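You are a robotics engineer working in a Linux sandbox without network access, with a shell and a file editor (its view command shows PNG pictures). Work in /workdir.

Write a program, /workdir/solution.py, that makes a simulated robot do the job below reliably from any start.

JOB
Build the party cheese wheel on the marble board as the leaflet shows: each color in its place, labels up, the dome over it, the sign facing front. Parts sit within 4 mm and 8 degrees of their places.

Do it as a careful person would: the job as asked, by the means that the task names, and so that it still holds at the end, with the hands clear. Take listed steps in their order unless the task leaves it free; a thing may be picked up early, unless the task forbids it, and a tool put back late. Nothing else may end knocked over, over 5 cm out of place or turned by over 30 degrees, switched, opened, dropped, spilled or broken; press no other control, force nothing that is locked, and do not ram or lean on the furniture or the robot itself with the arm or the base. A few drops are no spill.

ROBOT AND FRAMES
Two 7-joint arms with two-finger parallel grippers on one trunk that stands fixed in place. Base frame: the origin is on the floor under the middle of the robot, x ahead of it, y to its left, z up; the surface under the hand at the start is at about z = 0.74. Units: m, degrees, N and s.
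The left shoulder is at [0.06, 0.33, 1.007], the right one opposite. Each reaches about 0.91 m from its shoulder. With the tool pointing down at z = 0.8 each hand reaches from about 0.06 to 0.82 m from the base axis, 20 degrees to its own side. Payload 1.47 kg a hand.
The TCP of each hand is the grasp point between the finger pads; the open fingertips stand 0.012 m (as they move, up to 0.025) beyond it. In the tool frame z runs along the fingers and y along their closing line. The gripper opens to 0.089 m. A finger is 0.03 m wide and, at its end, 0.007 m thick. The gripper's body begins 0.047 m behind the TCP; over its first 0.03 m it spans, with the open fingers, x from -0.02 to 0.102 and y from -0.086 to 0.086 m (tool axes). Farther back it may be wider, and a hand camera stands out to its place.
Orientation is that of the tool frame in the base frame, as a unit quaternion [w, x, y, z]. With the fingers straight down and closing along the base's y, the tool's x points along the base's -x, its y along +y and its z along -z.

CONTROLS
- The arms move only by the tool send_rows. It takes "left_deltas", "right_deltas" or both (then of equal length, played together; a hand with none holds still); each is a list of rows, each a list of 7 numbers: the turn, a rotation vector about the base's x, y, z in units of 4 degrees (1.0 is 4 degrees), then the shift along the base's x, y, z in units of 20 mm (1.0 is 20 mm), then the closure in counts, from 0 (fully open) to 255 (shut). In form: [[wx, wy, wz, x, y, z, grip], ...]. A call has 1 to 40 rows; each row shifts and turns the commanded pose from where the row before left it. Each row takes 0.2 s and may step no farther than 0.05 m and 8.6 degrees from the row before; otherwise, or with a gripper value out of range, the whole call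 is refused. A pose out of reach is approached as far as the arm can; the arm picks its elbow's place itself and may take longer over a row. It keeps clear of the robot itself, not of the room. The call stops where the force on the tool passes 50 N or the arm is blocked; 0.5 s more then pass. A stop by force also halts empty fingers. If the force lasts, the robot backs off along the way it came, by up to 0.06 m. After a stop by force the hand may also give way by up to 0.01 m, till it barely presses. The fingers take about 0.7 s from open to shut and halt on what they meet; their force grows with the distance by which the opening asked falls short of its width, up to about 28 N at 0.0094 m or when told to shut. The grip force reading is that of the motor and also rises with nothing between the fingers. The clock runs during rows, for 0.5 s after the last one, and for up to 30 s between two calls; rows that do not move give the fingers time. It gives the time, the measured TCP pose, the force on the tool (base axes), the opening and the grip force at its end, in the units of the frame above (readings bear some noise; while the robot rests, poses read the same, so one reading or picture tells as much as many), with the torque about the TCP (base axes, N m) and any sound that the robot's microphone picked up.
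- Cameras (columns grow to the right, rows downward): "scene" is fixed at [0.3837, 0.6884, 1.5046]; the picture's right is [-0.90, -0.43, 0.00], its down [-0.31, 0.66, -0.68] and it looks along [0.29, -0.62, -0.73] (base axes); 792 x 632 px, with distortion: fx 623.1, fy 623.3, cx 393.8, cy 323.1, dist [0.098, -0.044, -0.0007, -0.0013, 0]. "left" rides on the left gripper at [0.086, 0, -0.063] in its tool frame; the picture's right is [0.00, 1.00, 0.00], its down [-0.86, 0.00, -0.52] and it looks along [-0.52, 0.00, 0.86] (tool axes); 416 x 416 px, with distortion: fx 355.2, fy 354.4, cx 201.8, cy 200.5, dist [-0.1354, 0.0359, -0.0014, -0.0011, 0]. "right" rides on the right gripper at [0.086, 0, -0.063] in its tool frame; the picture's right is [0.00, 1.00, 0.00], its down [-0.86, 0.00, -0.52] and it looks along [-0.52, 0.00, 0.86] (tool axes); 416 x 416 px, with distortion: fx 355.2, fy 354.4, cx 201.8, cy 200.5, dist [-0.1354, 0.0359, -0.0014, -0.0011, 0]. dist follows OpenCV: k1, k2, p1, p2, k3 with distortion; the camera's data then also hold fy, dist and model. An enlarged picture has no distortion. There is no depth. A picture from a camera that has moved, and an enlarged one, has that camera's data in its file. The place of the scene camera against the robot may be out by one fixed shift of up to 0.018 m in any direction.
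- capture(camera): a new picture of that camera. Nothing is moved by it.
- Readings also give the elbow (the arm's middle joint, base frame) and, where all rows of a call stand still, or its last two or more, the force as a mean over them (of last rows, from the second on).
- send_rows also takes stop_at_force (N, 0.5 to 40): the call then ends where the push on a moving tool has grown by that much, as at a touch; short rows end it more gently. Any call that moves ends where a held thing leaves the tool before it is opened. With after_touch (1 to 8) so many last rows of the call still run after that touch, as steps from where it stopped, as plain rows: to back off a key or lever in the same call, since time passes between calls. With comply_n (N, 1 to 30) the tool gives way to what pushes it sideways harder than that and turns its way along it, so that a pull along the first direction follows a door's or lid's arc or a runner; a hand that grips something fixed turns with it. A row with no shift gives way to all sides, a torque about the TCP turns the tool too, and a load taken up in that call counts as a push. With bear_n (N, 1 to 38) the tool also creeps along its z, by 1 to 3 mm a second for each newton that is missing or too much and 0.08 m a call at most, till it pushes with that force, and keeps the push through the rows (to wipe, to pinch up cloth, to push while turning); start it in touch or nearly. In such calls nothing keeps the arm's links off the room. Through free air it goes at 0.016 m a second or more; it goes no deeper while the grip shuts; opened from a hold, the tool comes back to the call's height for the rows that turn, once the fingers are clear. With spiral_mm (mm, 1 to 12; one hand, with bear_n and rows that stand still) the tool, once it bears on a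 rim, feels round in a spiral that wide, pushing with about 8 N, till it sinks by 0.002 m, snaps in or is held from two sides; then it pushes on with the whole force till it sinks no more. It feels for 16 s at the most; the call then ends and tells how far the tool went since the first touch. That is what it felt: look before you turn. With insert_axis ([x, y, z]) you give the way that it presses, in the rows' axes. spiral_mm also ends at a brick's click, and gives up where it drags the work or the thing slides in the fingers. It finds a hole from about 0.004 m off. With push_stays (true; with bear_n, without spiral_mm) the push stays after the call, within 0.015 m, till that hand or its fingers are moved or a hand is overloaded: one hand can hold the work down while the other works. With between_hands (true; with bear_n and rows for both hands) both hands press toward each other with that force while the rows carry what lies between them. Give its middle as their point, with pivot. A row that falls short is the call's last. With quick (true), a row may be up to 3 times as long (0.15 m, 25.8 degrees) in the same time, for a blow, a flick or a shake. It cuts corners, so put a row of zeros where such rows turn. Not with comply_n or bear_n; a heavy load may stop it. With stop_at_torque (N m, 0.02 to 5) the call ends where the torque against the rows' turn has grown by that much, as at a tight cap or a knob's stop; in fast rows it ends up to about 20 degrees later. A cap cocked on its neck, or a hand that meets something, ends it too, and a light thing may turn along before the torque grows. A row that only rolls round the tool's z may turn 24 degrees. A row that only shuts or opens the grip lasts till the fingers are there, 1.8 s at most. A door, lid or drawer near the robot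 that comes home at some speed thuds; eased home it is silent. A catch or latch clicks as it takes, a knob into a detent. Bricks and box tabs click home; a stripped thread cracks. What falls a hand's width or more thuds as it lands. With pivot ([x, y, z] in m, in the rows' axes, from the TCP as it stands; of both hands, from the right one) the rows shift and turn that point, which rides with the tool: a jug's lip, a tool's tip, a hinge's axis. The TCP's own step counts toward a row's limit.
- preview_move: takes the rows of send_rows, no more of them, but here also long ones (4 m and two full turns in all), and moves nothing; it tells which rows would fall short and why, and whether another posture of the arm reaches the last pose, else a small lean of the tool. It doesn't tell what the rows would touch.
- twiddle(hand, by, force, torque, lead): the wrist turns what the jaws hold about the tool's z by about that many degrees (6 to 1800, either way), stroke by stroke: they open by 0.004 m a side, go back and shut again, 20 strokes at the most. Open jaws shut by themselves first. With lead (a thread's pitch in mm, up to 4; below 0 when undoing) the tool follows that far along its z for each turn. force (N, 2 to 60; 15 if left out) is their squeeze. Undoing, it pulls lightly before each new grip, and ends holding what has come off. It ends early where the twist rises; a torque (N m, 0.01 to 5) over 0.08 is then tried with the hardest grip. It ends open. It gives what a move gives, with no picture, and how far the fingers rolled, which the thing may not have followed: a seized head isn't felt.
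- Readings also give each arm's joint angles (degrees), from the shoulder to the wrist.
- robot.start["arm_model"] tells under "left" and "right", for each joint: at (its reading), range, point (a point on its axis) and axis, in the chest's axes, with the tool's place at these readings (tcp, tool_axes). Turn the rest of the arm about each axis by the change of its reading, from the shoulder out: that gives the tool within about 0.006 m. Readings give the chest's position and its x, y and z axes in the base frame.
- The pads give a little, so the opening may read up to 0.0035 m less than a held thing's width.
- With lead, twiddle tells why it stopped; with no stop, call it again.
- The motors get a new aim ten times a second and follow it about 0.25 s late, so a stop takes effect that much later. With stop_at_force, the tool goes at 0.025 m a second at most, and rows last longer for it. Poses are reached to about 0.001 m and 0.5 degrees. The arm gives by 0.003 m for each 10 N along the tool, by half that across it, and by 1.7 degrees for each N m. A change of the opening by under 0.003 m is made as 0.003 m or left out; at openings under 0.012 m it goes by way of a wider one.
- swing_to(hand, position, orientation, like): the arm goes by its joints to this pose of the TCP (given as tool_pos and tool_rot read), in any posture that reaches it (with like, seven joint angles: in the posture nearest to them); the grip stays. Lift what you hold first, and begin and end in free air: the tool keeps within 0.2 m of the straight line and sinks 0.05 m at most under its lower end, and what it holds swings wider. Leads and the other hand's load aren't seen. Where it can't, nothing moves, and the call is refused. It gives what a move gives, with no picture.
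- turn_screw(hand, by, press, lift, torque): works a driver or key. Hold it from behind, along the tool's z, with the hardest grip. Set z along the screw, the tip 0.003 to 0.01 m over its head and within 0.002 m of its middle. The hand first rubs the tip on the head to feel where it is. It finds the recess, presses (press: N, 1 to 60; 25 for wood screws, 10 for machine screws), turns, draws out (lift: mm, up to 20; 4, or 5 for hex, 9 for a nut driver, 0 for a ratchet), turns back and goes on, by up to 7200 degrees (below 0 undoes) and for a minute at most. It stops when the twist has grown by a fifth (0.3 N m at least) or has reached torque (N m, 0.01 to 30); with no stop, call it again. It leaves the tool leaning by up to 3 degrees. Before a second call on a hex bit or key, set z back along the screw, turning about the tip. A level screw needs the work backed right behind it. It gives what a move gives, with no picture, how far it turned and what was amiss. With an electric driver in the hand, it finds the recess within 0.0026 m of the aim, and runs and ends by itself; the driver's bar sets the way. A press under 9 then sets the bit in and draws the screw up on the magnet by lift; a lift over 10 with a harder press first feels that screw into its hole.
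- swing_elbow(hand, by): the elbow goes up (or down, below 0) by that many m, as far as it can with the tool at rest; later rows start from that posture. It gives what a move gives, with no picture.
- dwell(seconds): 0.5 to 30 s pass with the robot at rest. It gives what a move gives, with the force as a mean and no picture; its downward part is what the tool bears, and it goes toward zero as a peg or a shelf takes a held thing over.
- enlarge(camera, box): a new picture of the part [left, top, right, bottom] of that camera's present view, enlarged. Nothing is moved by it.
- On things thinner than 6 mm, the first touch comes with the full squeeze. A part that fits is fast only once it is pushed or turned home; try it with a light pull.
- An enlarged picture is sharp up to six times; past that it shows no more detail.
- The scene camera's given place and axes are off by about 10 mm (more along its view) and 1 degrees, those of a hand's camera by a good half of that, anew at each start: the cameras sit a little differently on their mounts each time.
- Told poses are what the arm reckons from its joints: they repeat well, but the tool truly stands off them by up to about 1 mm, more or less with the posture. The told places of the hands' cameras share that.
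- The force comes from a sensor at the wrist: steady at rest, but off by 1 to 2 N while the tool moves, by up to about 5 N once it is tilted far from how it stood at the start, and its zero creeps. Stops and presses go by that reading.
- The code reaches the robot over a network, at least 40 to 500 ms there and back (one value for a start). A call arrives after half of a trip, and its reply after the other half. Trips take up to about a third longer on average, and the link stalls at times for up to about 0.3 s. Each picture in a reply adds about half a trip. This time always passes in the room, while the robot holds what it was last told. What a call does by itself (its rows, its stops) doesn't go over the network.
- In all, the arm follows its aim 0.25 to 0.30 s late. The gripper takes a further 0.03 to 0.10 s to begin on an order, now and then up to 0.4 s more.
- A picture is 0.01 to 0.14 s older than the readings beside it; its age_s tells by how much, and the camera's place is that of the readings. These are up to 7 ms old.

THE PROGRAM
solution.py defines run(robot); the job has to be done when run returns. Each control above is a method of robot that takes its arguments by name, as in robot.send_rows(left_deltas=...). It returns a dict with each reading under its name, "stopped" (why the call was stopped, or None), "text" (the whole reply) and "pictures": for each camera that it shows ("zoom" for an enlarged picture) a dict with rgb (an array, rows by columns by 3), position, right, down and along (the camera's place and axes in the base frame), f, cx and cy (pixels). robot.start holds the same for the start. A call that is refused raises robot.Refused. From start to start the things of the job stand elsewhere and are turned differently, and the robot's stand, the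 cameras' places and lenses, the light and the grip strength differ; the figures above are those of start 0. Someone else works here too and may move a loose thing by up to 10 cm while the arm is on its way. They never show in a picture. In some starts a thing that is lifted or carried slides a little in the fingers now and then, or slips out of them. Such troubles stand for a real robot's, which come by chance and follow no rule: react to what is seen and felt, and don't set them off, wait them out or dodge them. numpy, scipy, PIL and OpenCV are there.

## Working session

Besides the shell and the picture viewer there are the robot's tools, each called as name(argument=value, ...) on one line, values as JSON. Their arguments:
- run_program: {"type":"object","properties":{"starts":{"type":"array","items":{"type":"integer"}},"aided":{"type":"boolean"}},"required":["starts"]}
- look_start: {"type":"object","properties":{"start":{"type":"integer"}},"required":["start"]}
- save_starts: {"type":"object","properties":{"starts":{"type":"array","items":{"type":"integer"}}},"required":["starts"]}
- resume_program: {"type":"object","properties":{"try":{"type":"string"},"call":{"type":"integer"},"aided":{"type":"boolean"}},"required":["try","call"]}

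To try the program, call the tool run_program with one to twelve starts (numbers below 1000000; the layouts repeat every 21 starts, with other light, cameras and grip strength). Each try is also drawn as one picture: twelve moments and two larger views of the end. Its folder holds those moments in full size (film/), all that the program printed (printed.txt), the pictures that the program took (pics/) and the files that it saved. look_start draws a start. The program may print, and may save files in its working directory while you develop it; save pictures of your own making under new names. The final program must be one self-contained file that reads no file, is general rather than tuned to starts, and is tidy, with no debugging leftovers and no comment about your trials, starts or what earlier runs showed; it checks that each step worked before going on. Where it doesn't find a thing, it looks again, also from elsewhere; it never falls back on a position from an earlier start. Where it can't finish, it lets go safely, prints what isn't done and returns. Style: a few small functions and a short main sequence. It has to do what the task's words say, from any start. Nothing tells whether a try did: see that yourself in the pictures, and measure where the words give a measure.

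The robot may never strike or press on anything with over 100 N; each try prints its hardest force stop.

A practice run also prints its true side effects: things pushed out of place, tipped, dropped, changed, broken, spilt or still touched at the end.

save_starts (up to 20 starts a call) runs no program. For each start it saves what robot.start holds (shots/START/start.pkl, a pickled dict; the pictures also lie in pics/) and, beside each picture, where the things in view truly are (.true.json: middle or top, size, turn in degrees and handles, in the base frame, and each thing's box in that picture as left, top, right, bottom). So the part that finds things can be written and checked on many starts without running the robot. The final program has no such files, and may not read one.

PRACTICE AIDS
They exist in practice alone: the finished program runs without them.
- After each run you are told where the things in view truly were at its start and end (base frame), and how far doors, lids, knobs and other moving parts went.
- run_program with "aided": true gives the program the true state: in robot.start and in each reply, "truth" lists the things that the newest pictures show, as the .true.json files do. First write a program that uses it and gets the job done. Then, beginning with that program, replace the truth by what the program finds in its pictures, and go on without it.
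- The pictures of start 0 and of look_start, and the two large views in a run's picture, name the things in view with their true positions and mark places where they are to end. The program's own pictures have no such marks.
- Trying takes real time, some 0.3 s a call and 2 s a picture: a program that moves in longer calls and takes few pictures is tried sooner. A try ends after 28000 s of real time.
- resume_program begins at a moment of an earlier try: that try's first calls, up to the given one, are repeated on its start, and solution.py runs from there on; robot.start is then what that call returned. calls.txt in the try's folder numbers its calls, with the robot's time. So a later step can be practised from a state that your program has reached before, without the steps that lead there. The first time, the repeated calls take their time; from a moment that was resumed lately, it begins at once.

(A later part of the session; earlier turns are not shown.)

```bash
cd /workdir && wc -l src/*.py && cat src/1_geometry.py src/2_vision.py
```

```text
  186 src/1_geometry.py
  206 src/2_vision.py
  229 src/3_arm.py
  125 src/4_bench.py
  309 src/5_survey.py
  138 src/6_plan.py
  243 src/7_handling.py
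 1436 total
"""Build the party cheese wheel on the marble board, in the order of the leaflet.

Every thing is known by its shape. The hand cameras are calibrated on the board, the shapes are
found in their pictures, and each part is looked at again before it is gripped, while it is held
and after it is let go. Poses are 4 x 4 matrices in the base frame; units are m and degrees.
"""
import contextlib
import functools
import itertools
from dataclasses import dataclass, field

import cv2
import numpy as np
from numpy.linalg import inv, norm
from scipy.optimize import least_squares, linear_sum_assignment
from scipy.spatial import ConvexHull
from scipy.spatial.transform import Rotation

TABLE = 0.74
UP = np.array([0.0, 0.0, 1.0])


class Trouble(Exception):
    """A step did not work out, and has to be looked at anew."""


class GiveUp(Exception):
    """The job cannot be finished."""


# ---------------------------------------------------------------- poses

def frame(shift=(0, 0, 0), turn=(0, 0, 0)):
    pose = np.eye(4)
    pose[:3, :3] = Rotation.from_rotvec(np.asarray(turn, float), degrees=True).as_matrix()
    pose[:3, 3] = shift
    return pose


def level(x=0.0, y=0.0, z=0.0, yaw=0.0):
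    c, s = np.cos(np.radians(yaw)), np.sin(np.radians(yaw))
    return np.array([[c, -s, 0, x], [s, c, 0, y], [0, 0, 1, z], [0, 0, 0, 1.0]])


def moved(pose, shift):
    return level(*shift) @ pose


def apply(pose, points):
    return points @ pose[:3, :3].T + pose[:3, 3]


def turn_between(a, b):
    """The rotation vector, in base axes, that turns pose a into pose b."""
    return Rotation.from_matrix(b[:3, :3] @ a[:3, :3].T).as_rotvec(degrees=True)


def gap(a, b):
    return norm(b[:3, 3] - a[:3, 3]), norm(turn_between(a, b))


def heading(pose):
    return np.degrees(np.arctan2(-pose[0, 1], pose[1, 1]))


def wrap(angle):
    return (angle + 180) % 360 - 180


def unit(vectors):
    return vectors / np.maximum(norm(vectors, axis=-1, keepdims=True), 1e-12)


# ---------------------------------------------------------------- shapes

def box(xs, ys, zs):
    return np.array(list(itertools.product(xs, ys, zs)), float)


def flat(outline, z):
    return np.column_stack([outline, np.full(len(outline), z)])


def rectangle(x, y, length, width, z):
    return flat([x, y] + np.array([[-1, -1], [1, -1], [1, 1], [-1, 1], [-1, -1]]) * [length / 2, width / 2], z)


def arc(radius, z, half=180.0, steps=32):
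    angles = np.radians(np.linspace(-half, half, steps + 1))
    return flat(radius * np.column_stack([np.cos(angles), np.sin(angles)]), z)


def lathe(*profile):
    return np.vstack([arc(radius, z)[1:] for radius, z in profile])


def drum(radius, bottom, top, rounding):
    shoulder = np.radians([0, 22.5, 45, 67.5, 90])
    return lathe((radius, bottom), *zip(radius - rounding * (1 - np.cos(shoulder)), top - rounding * (1 - np.sin(shoulder))))


def hull_edges(corners):
    """The edges of a convex solid: both ends, and the normals of the two faces that meet there."""
    hull = ConvexHull(corners)
    normals = hull.equations[:, :3]
    for i, others in enumerate(hull.neighbors):
        for k, j in enumerate(others):
            if j > i and normals[i] @ normals[j] < 0.9995:
                yield *corners[np.delete(hull.simplices[i], k)], normals[i], normals[j]


def hull_planes(corners):
    return np.unique(ConvexHull(corners).equations.round(6), axis=0)


def sample_edges(edges, pitch):
    """Points along the edges, and the index of the edge that each lies on."""
    counts = [max(1, round(norm(edge[1] - edge[0]) / pitch)) for edge in edges]
    points = [a + np.outer((np.arange(n) + 0.5) / n, b - a) for (a, b, *_), n in zip(edges, counts)]
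    return np.vstack(points), np.repeat(np.arange(len(edges)), counts)


class Shape:
    """Convex solids with lines marked on their tops. Clear solids hide nothing; unseen ones only take up room."""

    def __init__(self, solids, marks=(), clear=(), unseen=(), pitch=0.003):
        edges = [edge for solid in (*solids, *clear) for edge in hull_edges(solid)]
        lines = [(a, b, UP, UP) for mark in marks for a, b in zip(mark, mark[1:])]
        self.points, index = sample_edges(edges + lines, pitch)
        table = np.array(edges + lines)[index]
        self.tangents = unit(table[:, 1] - table[:, 0])
        self.normals = table[:, 2:]
        self.sharp = (index >= len(edges)) | ((table[:, 2] * table[:, 3]).sum(1) < 0.87)
        self.opaque = [hull_planes(solid) for solid in solids]
        self.bulk = self.opaque + [hull_planes(solid) for solid in (*clear, *unseen)]
        self.corners = np.vstack([*solids, *clear, *unseen])
        skin = np.vstack([self.corners, sample_edges(edges, 0.008)[0]])
        self.skin = skin[np.unique((skin / 0.004).round(), axis=0, return_index=True)[1]]
        seen = np.vstack([*solids, *clear])
        self.middle = (seen.min(0) + seen.max(0)) / 2
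        self.girth = np.sort(np.ptp(seen, axis=0))[0]
        self.radius = norm(seen - self.middle, axis=1).max()
        self.span = norm(self.corners - self.middle, axis=1).max()

    def distance(self, pose, points):
        """How far the points are from the shape, at the least; below zero inside it."""
        local = apply(inv(pose), points)
        far = norm(local - self.middle, axis=1) - self.span
        near = far < 0.05
        if near.any():
            far[near] = np.min([(local[near] @ p[:, :3].T + p[:, 3]).max(1) for p in self.bulk], axis=0)
        return far


def wedge_ring(z, inset=0.0):
    rind = arc(0.0799 - inset, z, np.degrees(np.arcsin((0.0286 - 1.3 * inset) / (0.0799 - inset))), 6)
    return np.vstack([rind, box([0.0281 + inset], np.array([-1, 1]) * (0.0095 - 0.67 * inset), [z])]) - [WEDGE_RADIUS, 0, 0]


def board_shape():
    """The board's origin lies under the middle of the wheel, with x toward the socket."""
    def slab(bottom, top):
        return np.vstack([apply(level(0.018 + 0.11 * x, 0.085 * y, 0, np.degrees(np.arctan2(y, x))), arc(0.0199, z, 45, 4))
                          for x, y, z in box([-1, 1], [-1, 1], [bottom, top])])

    spokes = [apply(level(yaw=22.5 + 45 * k), box([0.031, 0.078], [y], [0.0277])) for k in range(8) for y in (-0.0012, 0.0012)]
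    rings = [arc(0.0845, 0.032, steps=64), arc(0.081, 0.032, steps=64), arc(0.0271, 0.032), arc(0.0232, 0.032)]
    return Shape([slab(0.0015, 0.019), box([SOCKET - 0.0158, SOCKET + 0.0158], [-0.0178, 0.0178], [0.02, 0.0458])],
                 [rectangle(SOCKET, 0, 0.0124, 0.016, 0.046), rectangle(-0.101, 0, 0.0158, 0.1, 0.0201), *spokes, *rings],
                 unseen=[slab(0, 0.02), lathe((0.085, 0.02), (0.085, 0.032))], pitch=0.005)


WEDGE_RADIUS, SOCKET = 0.054, 0.122
BOARD = board_shape()
LEAFLET = Shape([np.vstack([box([x], [-0.21, 0.21], [z]) for x, z in ((0, 0), (0.153, 0.265), (0.155, 0.264), (0.003, 0))])],
                unseen=[box([0.1, 0.195], [-0.21, 0.21], [0, 0.1])], pitch=0.01)
WEDGE = Shape([np.vstack([wedge_ring(0, 0.0015), wedge_ring(0.0026), wedge_ring(0.0417), wedge_ring(0.044, 0.0015)])],
              [rectangle(0.0117, 0, 0.0114, 0.0304, 0.0442)])
JAR = Shape([lathe((0.0205, 0), (0.022, 0.0018), (0.022, 0.049), (0.0206, 0.052)), drum(0.0212, 0.052, 0.064, 0.0023)])
DOME = Shape([drum(0.0148, 0.0914, 0.1087, 0.003)], clear=[drum(0.0896, 0, 0.081, 0.0079)], pitch=0.008)
POST = Shape([box([-0.006, 0.006], [-0.008, 0.008], [0, 0.1003]), box([-0.006, 0.006], [-0.016, 0.016], [0.1003, 0.1158])],
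             [box([x], [-0.016, 0.016], [0.116]) for x in (-0.003, 0.003)])
SIGN = Shape([box([-0.0015, 0.0015], [-0.035, 0.035], [0, 0.058])])
BLOCK = Shape([box([-0.028, 0.028], [-0.07, 0.07], [0, 0.0216])], [rectangle(0, 0.046, 0.014, 0.018, 0.0218)], pitch=0.005)
SIGN_IN_BLOCK = level(0.0006, -0.024, 0.010)
SIGN_IN_POST = level(z=0.104)


# ---------------------------------------------------------------- pictures

# How far a fit may shift (m) and turn (degrees) a shape along and about x, y and z.
ON_TABLE = (0.02, 0.02, 0.0002, 0.1, 0.1, 20)
ANY_WAY = (0.01, 0.01, 0.01, 5, 5, 10)
SEATED = (0.005, 0.005, 0.003, 3, 3, 5)
IN_SLOT = (0.005, 0.005, 0.0003, 0.3, 4, 3)
IN_HAND = (0.005, 0.0008, 0.005, 1, 8, 1.5)


def hidden(points, eye, solids, swell):
    """Which points the solids, grown by swell, hide from the eye."""
    result = np.zeros(len(points), bool)
    for planes in solids:
        height = points @ planes[:, :3].T + planes[:, 3] - swell
        slope = (eye - points) @ planes[:, :3].T
        crossing = -height / np.where(np.abs(slope) < 1e-12, 1e-12, slope)
        result |= np.where(slope < 0, crossing, 0).max(1).clip(0) < np.where(slope >= 0, crossing, 1).min(1).clip(max=1)
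    return result


class View:
    """An undistorted picture, the true place of its camera, and what is known to block its sight."""

    def __init__(self, picture, mount, screens):
        axes = np.column_stack([picture["right"], picture["down"], picture["along"]])
        self.told = frame(picture["position"], Rotation.from_matrix(axes).as_rotvec(degrees=True))
        self.pose = self.told @ mount
        self.eye = self.pose[:3, 3]
        self.f, self.centre = picture["f"], np.array([picture["cx"], picture["cy"]])
        self.rgb = cv2.GaussianBlur(picture["rgb"].astype(np.float32), (0, 0), 0.8)
        self.size = np.array(self.rgb.shape[1::-1])
        self.screens = list(screens)
        self.tone = np.sqrt(self.rgb / max(self.rgb.mean(), 40.0) + 0.03)
        self.edges = self._edge_map()
        self.solid = self._not_table()

    def _edge_map(self):
        """Edge strength from 0 to 1, with twice the edge's direction as its phase."""
        tone = cv2.GaussianBlur(self.tone, (0, 0), 0.7)
        slope = (cv2.Sobel(tone, cv2.CV_32F, 1, 0) + 1j * cv2.Sobel(tone, cv2.CV_32F, 0, 1)) / 8
        doubled = (slope ** 2).sum(2)
        return doubled / (np.abs(doubled) + 0.012 ** 2)

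    def _not_table(self):
        """From 0 on the blue table top to 1 on everything else."""
        red, green, blue = np.moveaxis(self.rgb + 4, 2, 0)
        blueness = np.minimum((green - red) / (green + red), (blue - green) / (blue + green))
        table = (blueness > 0.05) & (green > 35)
        if table.mean() < 0.02:
            return np.ones_like(green)
        pale = (0.7 - blueness / np.median(blueness[table])) / 0.3
        dark = (0.65 - green / np.median(green[table])) / 0.15
        return np.maximum(pale, dark).clip(0, 1)

    def project(self, points):
        local = (points - self.eye) @ self.pose[:3, :3]
        return self.f * local[..., :2] / np.maximum(local[..., 2:], 1e-3) + self.centre

    def ground(self, pixels, z):
        rays = flat((pixels - self.centre) / self.f, 1) @ self.pose[:3, :3].T
        return self.eye + rays * (z - self.eye[2]) / np.minimum(rays[:, 2:], -0.05)

    def metres_per_pixel(self, points):
        return np.maximum((points - self.eye) @ self.pose[:3, 2], 0.01) / self.f

    def sees(self, points):
        pixels = self.project(points)
        seen = ((pixels > 2) & (pixels < self.size - 3)).all(1)
        for shape, pose in self.screens:
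            eye, local = apply(inv(pose), self.eye), apply(inv(pose), points)
            near = seen & (norm(np.cross(unit(local - eye), shape.middle - eye), axis=1) < shape.radius + 0.002)
            if near.any():
                seen[near] = ~hidden(local[near], eye, shape.opaque, 0.0008)
        return seen

    def at(self, image, pixels):
        x, y = np.moveaxis(np.clip(pixels + 0.5, 0, self.size - 1).astype(int), -1, 0)
        return image[y, x]

    def outline(self, shape, pose):
        """The shape's edge points in sight: places, pixels, outward normals, which of them lie on
        its silhouette, and what share they are of those that face the camera."""
        eye = apply(inv(pose), self.eye)
        facing = np.einsum("nkj,nj->nk", shape.normals, eye - shape.points) > 0
        rim = facing[:, 0] != facing[:, 1]
        index = np.flatnonzero(rim | (facing[:, 0] & shape.sharp))
        index = index[~hidden(shape.points[index], eye, shape.opaque, -1e-4)]
        seen = self.sees(apply(pose, shape.points[index]))
        index = index[seen]
        points = apply(pose, shape.points[index])
        pixels = self.project(points)
        along = unit(self.project(points + 1e-4 * shape.tangents[index] @ pose[:3, :3].T) - pixels)
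        outward = self.project(points + 1e-4 * shape.normals[index].sum(1) @ pose[:3, :3].T) - pixels
        normals = along[:, ::-1] * [1, -1]
        normals[(normals * outward).sum(1) < 0] *= -1
        return points, pixels, normals, rim[index], seen.sum() / max(len(seen), 1)

    def seek_edges(self, pixels, normals, window):
        """For each pixel, how far along its normal the likeliest edge lies, and how clear it is."""
        steps = np.arange(-np.ceil(window) - 1, np.ceil(window) + 1.1, 0.5)
        profile = 0
        for side in (-1.2, 0, 1.2):
            line = (pixels + side * normals[:, ::-1] * [1, -1])[:, None] + steps[:, None] * normals[:, None]
            profile += cv2.remap(self.tone, line.astype(np.float32), None, cv2.INTER_LINEAR, borderMode=cv2.BORDER_REPLICATE) / 3
        slope = norm(profile[:, 2:] - profile[:, :-2], axis=2)
        before, here, after, steps = slope[:, :-2], slope[:, 1:-1], slope[:, 2:], steps[2:-2]
        merit = ((here >= before) & (here > after)) * np.sqrt(here) * np.exp(-(steps / window) ** 2)
        best = np.arange(len(pixels)), merit.argmax(1)
        fine = (before - after)[best] / np.minimum((before - 2 * here + after)[best], -1e-9) / 4
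        return steps[best[1]] + fine.clip(-0.5, 0.5), (merit[best] > 0) * (here[best] / 0.02).clip(0, 1) ** 2


def rate(view, shape, pose, on_table=False, shifts=np.zeros((1, 2))):
    """How well the picture shows the shape there, up to 1, for each shift in pixels."""
    points, pixels, normals, rim, share = view.outline(shape, pose)
    if rim.sum() < 12 or share < (0.7 if on_table else 0.25 * (len(points) < 60)):
        return np.zeros(len(shifts))
    places = pixels + shifts[:, None]
    score = (view.at(view.edges, places) * (normals @ [1, -1j]) ** 2).real.mean(1)
    step = normals[rim] * np.maximum(0.0014 / view.metres_per_pixel(points[rim]), 1.5)[:, None]
    inside, outside = places[:, rim] - step, places[:, rim] + 2 * step
    if on_table and shape is not DOME:
        score = (score + (view.at(view.solid, inside) - view.at(view.solid, outside)).mean(1)) / 2
    if shape is SIGN:
        red, green, _ = np.moveaxis(view.at(view.rgb, inside), 2, 0)
        score *= (1.5 * (red > 1.2 * green).mean(1)).clip(0, 1)
    return score


def fit(views, shape, pose, slack, window=0.005, axes=np.eye(4)):
    """Move the shape, as far as the slack about the given axes allows, till its edges lie on those seen."""
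    pivot = moved(axes, apply(pose, shape.middle) - axes[:3, 3])
    scale = np.r_[slack[:3], np.radians(slack[3:])]
    total = np.zeros(6)
    for reach in np.geomspace(window, 0.0008, 6):
        rows = []
        for view in views:
            points, pixels, normals, _, _ = view.outline(shape, pose)
            if len(points) < 12:
                continue
            size = view.metres_per_pixel(points)
            offsets, clear = view.seek_edges(pixels, normals, max(2.0, reach / size.mean()))
            ray = -(normals * (pixels - view.centre)).sum(1) / view.f
            push = np.column_stack([normals, ray]) @ view.pose[:3, :3].T @ pivot[:3, :3]
            noise = np.maximum(max(reach / 4, 0.0002), 0.4 * size)
            rows.append(np.column_stack([push / noise[:, None], np.cross(apply(inv(pivot), points), push) / noise[:, None],
                                         offsets * size / noise, clear * min(1, 40 / len(points))]))
        if not rows:
            break
        jacobian, errors, trust = np.split(np.vstack(rows), [6, 7], axis=1)
        jacobian, step = jacobian * scale, np.zeros(6)
        for _ in range(6):
            weights = trust[:, 0] / (1 + (errors[:, 0] - jacobian @ step) ** 2 / 2)
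            step = np.linalg.solve(jacobian.T * weights @ jacobian + np.eye(6), jacobian.T @ (weights * errors[:, 0]) - total)
        total += step
        pose = pivot @ frame(step[:3] * scale[:3], step[3:] * slack[3:]) @ inv(pivot) @ pose
    return pose


def best_of(views, shape, poses, on_table=False):
    """The highest score that any of the poses gets, and that pose."""
    scores = [np.mean([rate(view, shape, pose, on_table) for view in views]) for pose in poses]
    return max(scores), poses[np.argmax(scores)]


def search(view, shape, poses, reach, slack=ON_TABLE, on_table=False, axes=np.eye(4)):
    """The best fit, and its score, of the shape at any of the poses, shifted level by up to reach."""
    middle = apply(poses[0], shape.middle)
    grid = flat(box(*[np.linspace(-reach, reach, 19)] * 2, [0])[:, :2], 0)
    shifts = view.project(middle + grid) - view.project(middle)
    scores = np.array([rate(view, shape, pose, on_table, shifts) for pose in poses])
    fits = [fit([view], shape, moved(poses[k], grid[scores[k].argmax()]), slack, max(0.004, reach / 5), axes)
            for k in np.argsort(-scores.max(1))[:3]]
    return best_of([view], shape, fits, on_table)


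def spun(shape, rest, point, count):
    """The shape in a resting pose, with its middle over the point, turned every way."""
    middle = apply(rest, shape.middle)
    return [level(*point[:2], 0, yaw) @ moved(rest, [-middle[0], -middle[1], 0]) for yaw in np.arange(count) * 360 / count]


def blobs(view):
    """The pixels in the middle of whatever stands on the table, thickest first, with their thickness."""
    count, labels, stats, _ = cv2.connectedComponentsWithStats((view.solid < 0.5).astype(np.uint8))
    large = [k for k in range(1, count) if stats[k, cv2.CC_STAT_AREA] > 0.02 * labels.size]
    if not large:
        return
    top = np.zeros(labels.shape, np.uint8)
    cv2.fillConvexPoly(top, cv2.convexHull(cv2.findNonZero(np.isin(labels, large).astype(np.uint8))), 1)
    depth = cv2.distanceTransform(np.pad(top & (view.solid >= 0.5), 1), cv2.DIST_L2, 5)[1:-1, 1:-1]
    ridge = np.where(depth >= cv2.dilate(depth, np.ones((3, 3))) - 0.5, depth, 0)
    while ridge.max() > 1.5:
        pixel = np.array(np.unravel_index(ridge.argmax(), ridge.shape)[::-1])
        size = view.metres_per_pixel(view.ground(pixel[None], TABLE + 0.03))[0]
        yield pixel, 2 * ridge.max() * size
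        cv2.circle(ridge, pixel.tolist(), int(max(0.018 / size, 0.8 * ridge.max())), 0, -1)


def colours(view, pose, points):
    """The colours at those of a thing's points that are in sight."""
    points = apply(pose, points)
    return view.at(view.rgb, view.project(points[view.sees(points)]))
```

```bash
cd /workdir && cat src/3_arm.py src/4_bench.py
```

```text
# ---------------------------------------------------------------- arms

DOWN = frame(turn=(0, 180, 0))
CAMERA = frame((0.086, 0, -0.063), (0, -31.2, 0)) @ level(yaw=90)
SHOULDER = {"left": np.array([0.06, 0.33, 1.007]), "right": np.array([0.06, -0.33, 1.007])}
UPPER_ARM, FOREARM, WRIST_OFFSET, TOOL_LENGTH = 0.2977, 0.3512, 0.076, 0.247
REACH = 0.638
OPEN = 0.089
HOME_POSTURE = (-15, -5, 0, 115, 0, 75, -15)


def fingertip(opening):
    """How far the fingertips stand beyond the TCP."""
    return np.interp(opening, [0, 0.03, 0.051, 0.061, OPEN], [0.0246, 0.025, 0.0228, 0.0207, 0.012])


class Gripper:
    """The hand at one opening: the shape that its camera sees, and points with the room they need."""
    made = {}

    def __init__(self, opening):
        half, tip = opening / 2, fingertip(opening)
        pad = np.vstack([box([-0.015, 0.015], [half, half + 0.007], [tip - 0.04, tip - 0.003]),
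                         box([-0.012, 0.012], [half, half + 0.007], [tip])])
        back = box([-0.011, 0.011], [half + 0.002, half + 0.0135], [tip - 0.048, tip - 0.01])
        link = np.vstack([box([-0.016, 0.016], [half, half + 0.02], [tip - 0.04]), box([-0.016, 0.016], [0.01], [-0.06]),
                          box([-0.012, 0.012], [0.052 + 0.77 * half], [-0.053 - 0.35 * half])])
        fingers = [solid * [1, side, 1] for solid in (pad, back, link) for side in (1, -1)]
        body = [box([-0.024, 0.024], [-0.052, 0.052], [-0.15, -0.05]), box([0.066, 0.106], [-0.016, 0.016], [-0.11, -0.062]),
                box([-0.056, -0.024], [-0.02, 0.02], [-0.128, -0.088]), box([-0.04, 0.04], [-0.04, 0.04], [-0.29, -0.15])]
        self.shape = Shape(fingers, unseen=body, pitch=0.02)
        parts = [(fingers[:4], 0.004, 0.0), (fingers[4:], 0.012, 0.003), (body, 0.012, 0.01)]
        points = [sample_edges([e for solid in solids for e in hull_edges(solid)], pitch)[0] for solids, pitch, _ in parts]
        self.points = np.vstack(points)
        self.room = np.repeat([room for _, _, room in parts], [len(p) for p in points])

    @classmethod
    def at(cls, opening):
        key = int(round(1000 * min(max(opening, 0), OPEN)))
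        if key not in cls.made:
            cls.made[key] = cls(key / 1000)
        return cls.made[key]


def wrist(hand, poses):
    """Where tool poses put the wrist, from the shoulder, and how far they twist the last joint."""
    x, z = poses[..., :3, 0], poses[..., :3, 2]
    flange = poses[..., :3, 3] - TOOL_LENGTH * z - SHOULDER[hand]
    out = unit(flange - (flange * z).sum(-1, keepdims=True) * z)
    return flange - WRIST_OFFSET * out, np.degrees(np.arctan2((np.cross(out, x) * z).sum(-1), (out * x).sum(-1)))


def wrist_bend(hand, poses):
    """With the elbow high: how far the fingers bend down from the forearm, and how far sideways."""
    place, fingers = wrist(hand, poses)[0], poses[..., :3, 2]
    stretch, outward = norm(place, axis=-1), unit(place * [1, 1, 0])
    forearm = np.arccos(place[..., 2] / stretch) + np.arccos(((FOREARM ** 2 + stretch ** 2 - UPPER_ARM ** 2) / (2 * FOREARM * stretch)).clip(-1, 1))
    bend = np.arctan2((fingers * outward).sum(-1), fingers[..., 2]) % (2 * np.pi) - forearm
    return np.degrees(bend) - 12.7, np.degrees(np.arcsin(np.cross(outward, fingers)[..., 2].clip(-1, 1)))


def strain(hand, poses):
    """How awkward tool poses are for an arm; infinite where it should not go."""
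    (place, twist), (bend, skew) = wrist(hand, poses), wrist_bend(hand, poses)
    stretch, across = norm(place, axis=-1), norm(place[..., :2], axis=-1)
    able = (stretch < REACH) & (across > 0.15) & (place[..., 0] > 0.03) & (np.abs(twist) < 160) & (poses[..., 2, 2] < -0.4) & (bend > -20)
    excess = [(stretch - 0.57) / 0.05, (np.abs(twist) - 120) / 30, (0.25 - across) / 0.08, (15 - bend) / 30, (np.abs(skew) - 20) / 30]
    return np.where(able, (np.clip(excess, 0, None) ** 2).sum(0), np.inf)


def backed_off(poses, distance):
    """Tool poses drawn back as straight upward as the fingers' closing line allows."""
    closing, result = poses[..., :3, 1], poses.copy()
    result[..., :3, 3] += distance * unit(UP - closing * closing[..., 2:])
    return result


def drawn_in(hand, pose):
    """The pose, shifted level by as little as brings it comfortably into reach."""
    for _ in range(40):
        place, _ = wrist(hand, pose)
        sign = int(norm(place[:2]) < 0.14) - int(norm(place) > REACH)
        if not sign:
            break
        pose = moved(pose, 0.005 * sign * unit(place * [1, 1, 0]))
    return pose


def line(hand, start, end):
    """Poses on the way from start to end, turning the way round that the wrist allows."""
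    yaw = wrap(heading(end) - heading(start))
    tilt = turn_between(start, level(yaw=-yaw) @ end)
    ways = []
    for spin in (yaw, yaw - np.copysign(360, yaw)):
        count = int(max(gap(start, end)[0] / 0.015, np.hypot(spin, 1.5 * norm(tilt)) / 7) + 0.999)
        way = [level(*(start[:3, 3] + t * (end - start)[:3, 3]), spin * t) @ frame(turn=tilt * t) @ moved(start, -start[:3, 3])
               for t in np.linspace(0, 1, count + 1)]
        if np.abs(np.diff(wrist(hand, np.array(way))[1])).max(initial=0) < 180:
            return way[1:]
        ways.append(way[1:])
    return ways[0]


class Arm:
    """One arm, its gripper and its camera. The grip is the tool's pose in the load's frame; the source is where the load stood."""

    def __init__(self, robot, hand):
        self.robot, self.hand, self.state = robot, hand, robot.start
        self.closure = 0.0
        self.load = self.grip = self.width = self.source = None
        self.mount = np.eye(4)
        self.model = {key: np.array(value) for key, value in robot.start["arm_model"][hand].items()}
        self.home = level(0.42, 1.4 * SHOULDER[hand][1], 1.06, 180) @ DOWN

    @property
    def pose(self):
        w, x, y, z = self.state[self.hand + "_tool_rot"]
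        return frame(self.state[self.hand + "_tool_pos"], Rotation.from_quat([x, y, z, w]).as_rotvec(degrees=True))

    @property
    def opening(self):
        return self.state[self.hand + "_width"]

    @property
    def holds(self):
        return self.load is not None and self.opening > self.width - 0.006

    def linkage(self, joints):
        """The tool's pose at these joint angles, and how a degree of each joint shifts and turns it."""
        pose, lines = level(*self.state["chest position"]), []
        for point, axis, angle in zip(self.model["point"], self.model["axis"], joints - self.model["at"]):
            lines.append((apply(pose, point), pose[:3, :3] @ axis))
            pose = pose @ frame(point, axis * angle) @ level(*-point)
        tool = pose @ frame(self.model["tcp"], Rotation.from_matrix(self.model["tool_axes"].T).as_rotvec(degrees=True))
        points, axes = np.swapaxes(lines, 0, 1)
        return tool, np.hstack([np.radians(np.cross(axes, tool[:3, 3] - points)), axes]).T

    def postures(self, poses, joints=None):
        """Joint angles that pass smoothly through the poses, eased toward a high elbow and away from the limits."""
        exact, steady, eased = np.repeat([1e5, 300], 3), np.array([1, 1, 1, 1, 0.5, 0.5, 0.1]), np.array([0, 0, 0.45, 0, 0.4, 0, 0])
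        joints = np.array(self.state[self.hand + "_joint angles"] if joints is None else joints, float)
        for count, pose in enumerate(poses):
            last, ease = joints, eased * (count > 0)
            for _ in range(4):
                tool, slopes = self.linkage(joints)
                excess = joints - joints.clip(*(self.model["range"] + [10, -10]).T)
                rows = np.vstack([slopes * exact[:, None], np.diag(steady), np.diag(ease), np.diag(3.0 * (excess != 0))])
                wanted = np.r_[np.r_[(pose - tool)[:3, 3], turn_between(tool, pose)] * exact, (last - joints) * steady, -joints * ease, -3 * excess]
                step = np.linalg.lstsq(rows, wanted, rcond=None)[0]
                joints = joints + step / max(1, norm(step) / 20)
            yield joints

    def send(self, steps, **options):
        """Play steps of (turn, shift); tell whether they ran to their end."""
        rows = [[*map(float, np.r_[turn] / 4), *map(float, np.r_[shift] / 0.02), self.closure] for turn, shift in steps]
        self.state = self.robot.send_rows(**{self.hand + "_deltas": rows}, **options)
        return not self.state["stopped"]

    def rest(self, rows=2, **options):
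        return self.send([(np.zeros(3), np.zeros(3))] * rows, **options)

    def set_opening(self, opening):
        self.closure = float(np.clip(255 * (1 - opening / OPEN), 0, 255))
        self.rest(1)

    def shift_to(self, pose, step=0.012, **options):
        """A short, straight move; tell whether it ran to its end."""
        start = self.pose
        distance, angle = gap(start, pose)
        count = min(int(max(distance / step, angle / 6)) + 1, 38)
        piece = turn_between(start, pose) / count, (pose - start)[:3, 3] / count
        return self.send([piece] * count + [(np.zeros(3), np.zeros(3))] * 2, **options)

    def aim(self, pose, point):
        """Shift to a pose, and then finely, till a point that rides on the tool is where that pose puts it."""
        arrived = self.shift_to(pose)
        for _ in range(2):
            error = apply(pose, point) - apply(self.pose, point)
            if arrived and norm(error[:2]) > 0.0004:
                arrived = self.shift_to(moved(self.pose, 0.6 * error))
        if not arrived:
            raise Trouble("the hand was stopped")

    def feel_to(self, pose):
        """A slow move that ends at a touch; tell whether there was none."""
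        return self.shift_to(pose, 0.005, stop_at_force=5)

    def lower(self, depth):
        return self.feel_to(moved(self.pose, -depth * UP))

    def rise(self, height):
        if not self.shift_to(moved(self.pose, height * UP)):
            raise Trouble("the hand was stopped as it rose")

    def swing(self, pose, posture):
        """Go to a pose by the joints, or straight where that is refused."""
        x, y, z, w = Rotation.from_matrix(pose[:3, :3]).as_quat().tolist()
        try:
            self.state = self.robot.swing_to(hand=self.hand, position=pose[:3, 3].tolist(), orientation=[w, x, y, z], like=posture.tolist())
        except self.robot.Refused:
            self.shift_to(pose, 0.03)
        if self.state["stopped"]:
            raise Trouble("the arm was stopped on its way")

    def picture(self, target=None, radius=0.0):
        """What the camera sees, enlarged to the given radius round a target if there is one."""
        left = top = 0.0
        side = 416.0
        if target is not None:
            local = apply(inv(self.pose @ CAMERA @ self.mount), target)
            lens = self.robot.start["pictures"][self.hand]
            ray, depth = local[:2] / max(local[2], 0.03), max(local[2], 0.03)
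            middle = lens["f"] * ray / (1 - lens["dist"][0] * ray @ ray) + [lens["cx"], lens["cy"]]
            side = np.clip(2 * lens["f"] * radius / depth, 70, 416)
            left, top = np.clip(middle - side / 2, 0, 416 - side)
        reply = self.robot.enlarge(camera=self.hand, box=[int(v) for v in (left, top, left + side, top + side)])
        return View(reply["pictures"]["zoom"], self.mount, [(Gripper.at(self.opening).shape, self.pose)])


def viewpoints(hand, target, distance, slants=range(0, 60, 8), bearing=0, rolls=range(-180, 180, 15)):
    """Tool poses in reach whose camera faces the target: slant by slant, and the easiest roll first."""
    x, y = (target - SHOULDER[hand])[:2]
    for slant in slants:
        aim = level(*target, np.degrees(np.arctan2(y, x)) + bearing) @ frame(turn=(0, -slant, 0))
        poses = np.array([aim @ level(yaw=180 + roll) @ DOWN @ level(z=-distance, yaw=90) @ inv(CAMERA) for roll in rolls])
        costs = strain(hand, poses)
        yield from (poses[k] for k in np.argsort(costs + poses[:, 2, 2]) if costs[k] < 2)


# ---------------------------------------------------------------- the table and the ways over it

@dataclass(eq=False)
class Thing:
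    name: str
    shape: Shape
    pose: np.ndarray
    tints: list = field(default_factory=list)
    checked: bool = False

    @property
    def middle(self):
        return apply(self.pose, self.shape.middle)

    @property
    def upright(self):
        return self.pose[2, 2] > 0.95


class Bench:
    """The arms, the things that are known to be on the table, and the tool poses at which something went wrong."""

    def __init__(self, robot):
        self.arms = [Arm(robot, "left"), Arm(robot, "right")]
        self.things = []
        self.last_seen = {}
        self.mishaps = []

    def get(self, name):
        return next((thing for thing in self.things if thing.name == name), None)

    def forget(self, *things):
        self.last_seen.update({thing.name: thing.middle for thing in things if thing})
        self.things = [thing for thing in self.things if thing not in things]

    def nearest_arm(self, point):
        return self.arms[int(point[1] < 0)]

    def screened(self, view, but=None):
        """The view, with all known things but one as blocks to its sight."""
        view.screens[1:] = [(thing.shape, thing.pose) for thing in self.things if thing is not but]
        return view

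    def clearance(self, tool, opening, load=None, grip=None):
        """The room round the hand at a tool pose, leaving out the load; with a grip, also round the load."""
        hand = Gripper.at(opening)
        points, room = apply(tool, hand.points), hand.room
        if grip is not None:
            points = np.vstack([points, apply(tool @ inv(grip), load.shape.skin)])
            room = np.r_[room, np.zeros(len(load.shape.skin))]
        gaps = [(points[:, 2] - TABLE - room).min()]
        for thing in self.things:
            if thing is not load and norm(points - thing.middle, axis=1).min() < thing.shape.span + 0.05:
                gaps.append((thing.shape.distance(thing.pose, points) - room).min())
                gaps.append(hand.shape.distance(tool, apply(thing.pose, thing.shape.skin)).min())
        return min(gaps)

    def is_clear(self, arm, tool):
        return self.clearance(tool, arm.opening, arm.load, arm.grip) > 0.012

    def way(self, arm, goal):
        """The lowest clear way to a tool pose on which the wrist does not flip: up, across and down."""
        start, far = arm.pose, gap(arm.pose, goal)[0] > 0.05
        lowest = TABLE + 0.16 if far and not arm.load else min(start[2, 3], goal[2, 3])
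        for height in np.arange(lowest, 1.2, 0.015):
            ends = [moved(pose, UP * max(0, height - pose[2, 3])) for pose in (start, goal)]
            across = [ends[0], *(drawn_in(arm.hand, pose) for pose in line(arm.hand, *ends))]
            flips = far and height < 1.05 and wrist_bend(arm.hand, np.array(across))[0].min() < 12
            if not flips and all(self.is_clear(arm, pose) for pose in across[1:-1]):
                return [start, *line(arm.hand, start, ends[0]), *across[1:], *line(arm.hand, across[-1], goal)]
        raise Trouble("there is no clear way for the arm")

    def keeps_to(self, arm, poses, postures):
        """Whether one swing from the first posture to the last stays near the poses and clear of things."""
        marks = np.array([[0, 0, 0.03], [0.1, 0, -0.06], [0, 0, -0.15]])
        tools = [arm.linkage(joints)[0] for joints in np.linspace(postures[0], postures[-1], len(poses))]
        strays = [norm(apply(tool, marks) - apply(pose, marks), axis=1).max() for tool, pose in zip(tools, poses)]
        return max(strays) < 0.035 and all(stray < 0.003 or self.clearance(tool, arm.opening, arm.load, arm.grip) > 0.008 + stray / 4
                                           for tool, stray in zip(tools, strays))

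    def travel(self, arm, goal):
        """Take an arm to a tool pose in as few swings as are safe. With a load they are short, and so slow."""
        poses = self.way(arm, goal)
        postures, at = list(arm.postures(poses)), 0
        while at < len(poses) - 1:
            ends = range(min(at + (10 if arm.load else 30), len(poses) - 1), at + 1, -1)
            at = next((end for end in ends if self.keeps_to(arm, poses[at:end + 1], postures[at:end + 1])), at + 1)
            arm.swing(poses[at], postures[at])
        arm.rest()

    def unfold(self):
        """Swing both arms, high above the table, into the posture that all later ones grow from."""
        for arm in self.arms:
            arm.swing(arm.home, list(arm.postures([arm.home] * 8, HOME_POSTURE))[-1])

    def park(self, arm):
        if gap(arm.pose, arm.home)[0] > 0.02:
            self.travel(arm, arm.home)

    def go(self, arm, goal):
        """Take an arm to a tool pose, with the other one out of its way."""
        self.park(self.arms[1 - self.arms.index(arm)])
        self.travel(arm, goal)

    def face(self, arm, target, distance, **how):
        """Aim the camera at the target; tell whether there was a pose for that."""
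        for pose in viewpoints(arm.hand, target, distance, **how):
            if self.clearance(pose, arm.opening) > 0.03:
                self.go(arm, pose)
                return True
        return False

    def look_round(self, target, radius, bearings=(0, 70, -70, 180)):
        """Slanting pictures of a place from those sides that the nearer arm can reach."""
        arm = self.nearest_arm(target)
        return [arm.picture(target, radius) for bearing in bearings
                if self.face(arm, target, 0.28, bearing=bearing, slants=(32, 40, 24, 48))]

    def overlook(self, arm, x, y):
        """A picture from high above a place."""
        bearing = np.degrees(np.arctan2(y - SHOULDER[arm.hand][1], x - SHOULDER[arm.hand][0]))
        self.go(arm, drawn_in(arm.hand, level(x, y, TABLE + 0.44, 180 + bearing) @ DOWN @ level(yaw=90) @ inv(CAMERA)))
        return arm.picture()
```

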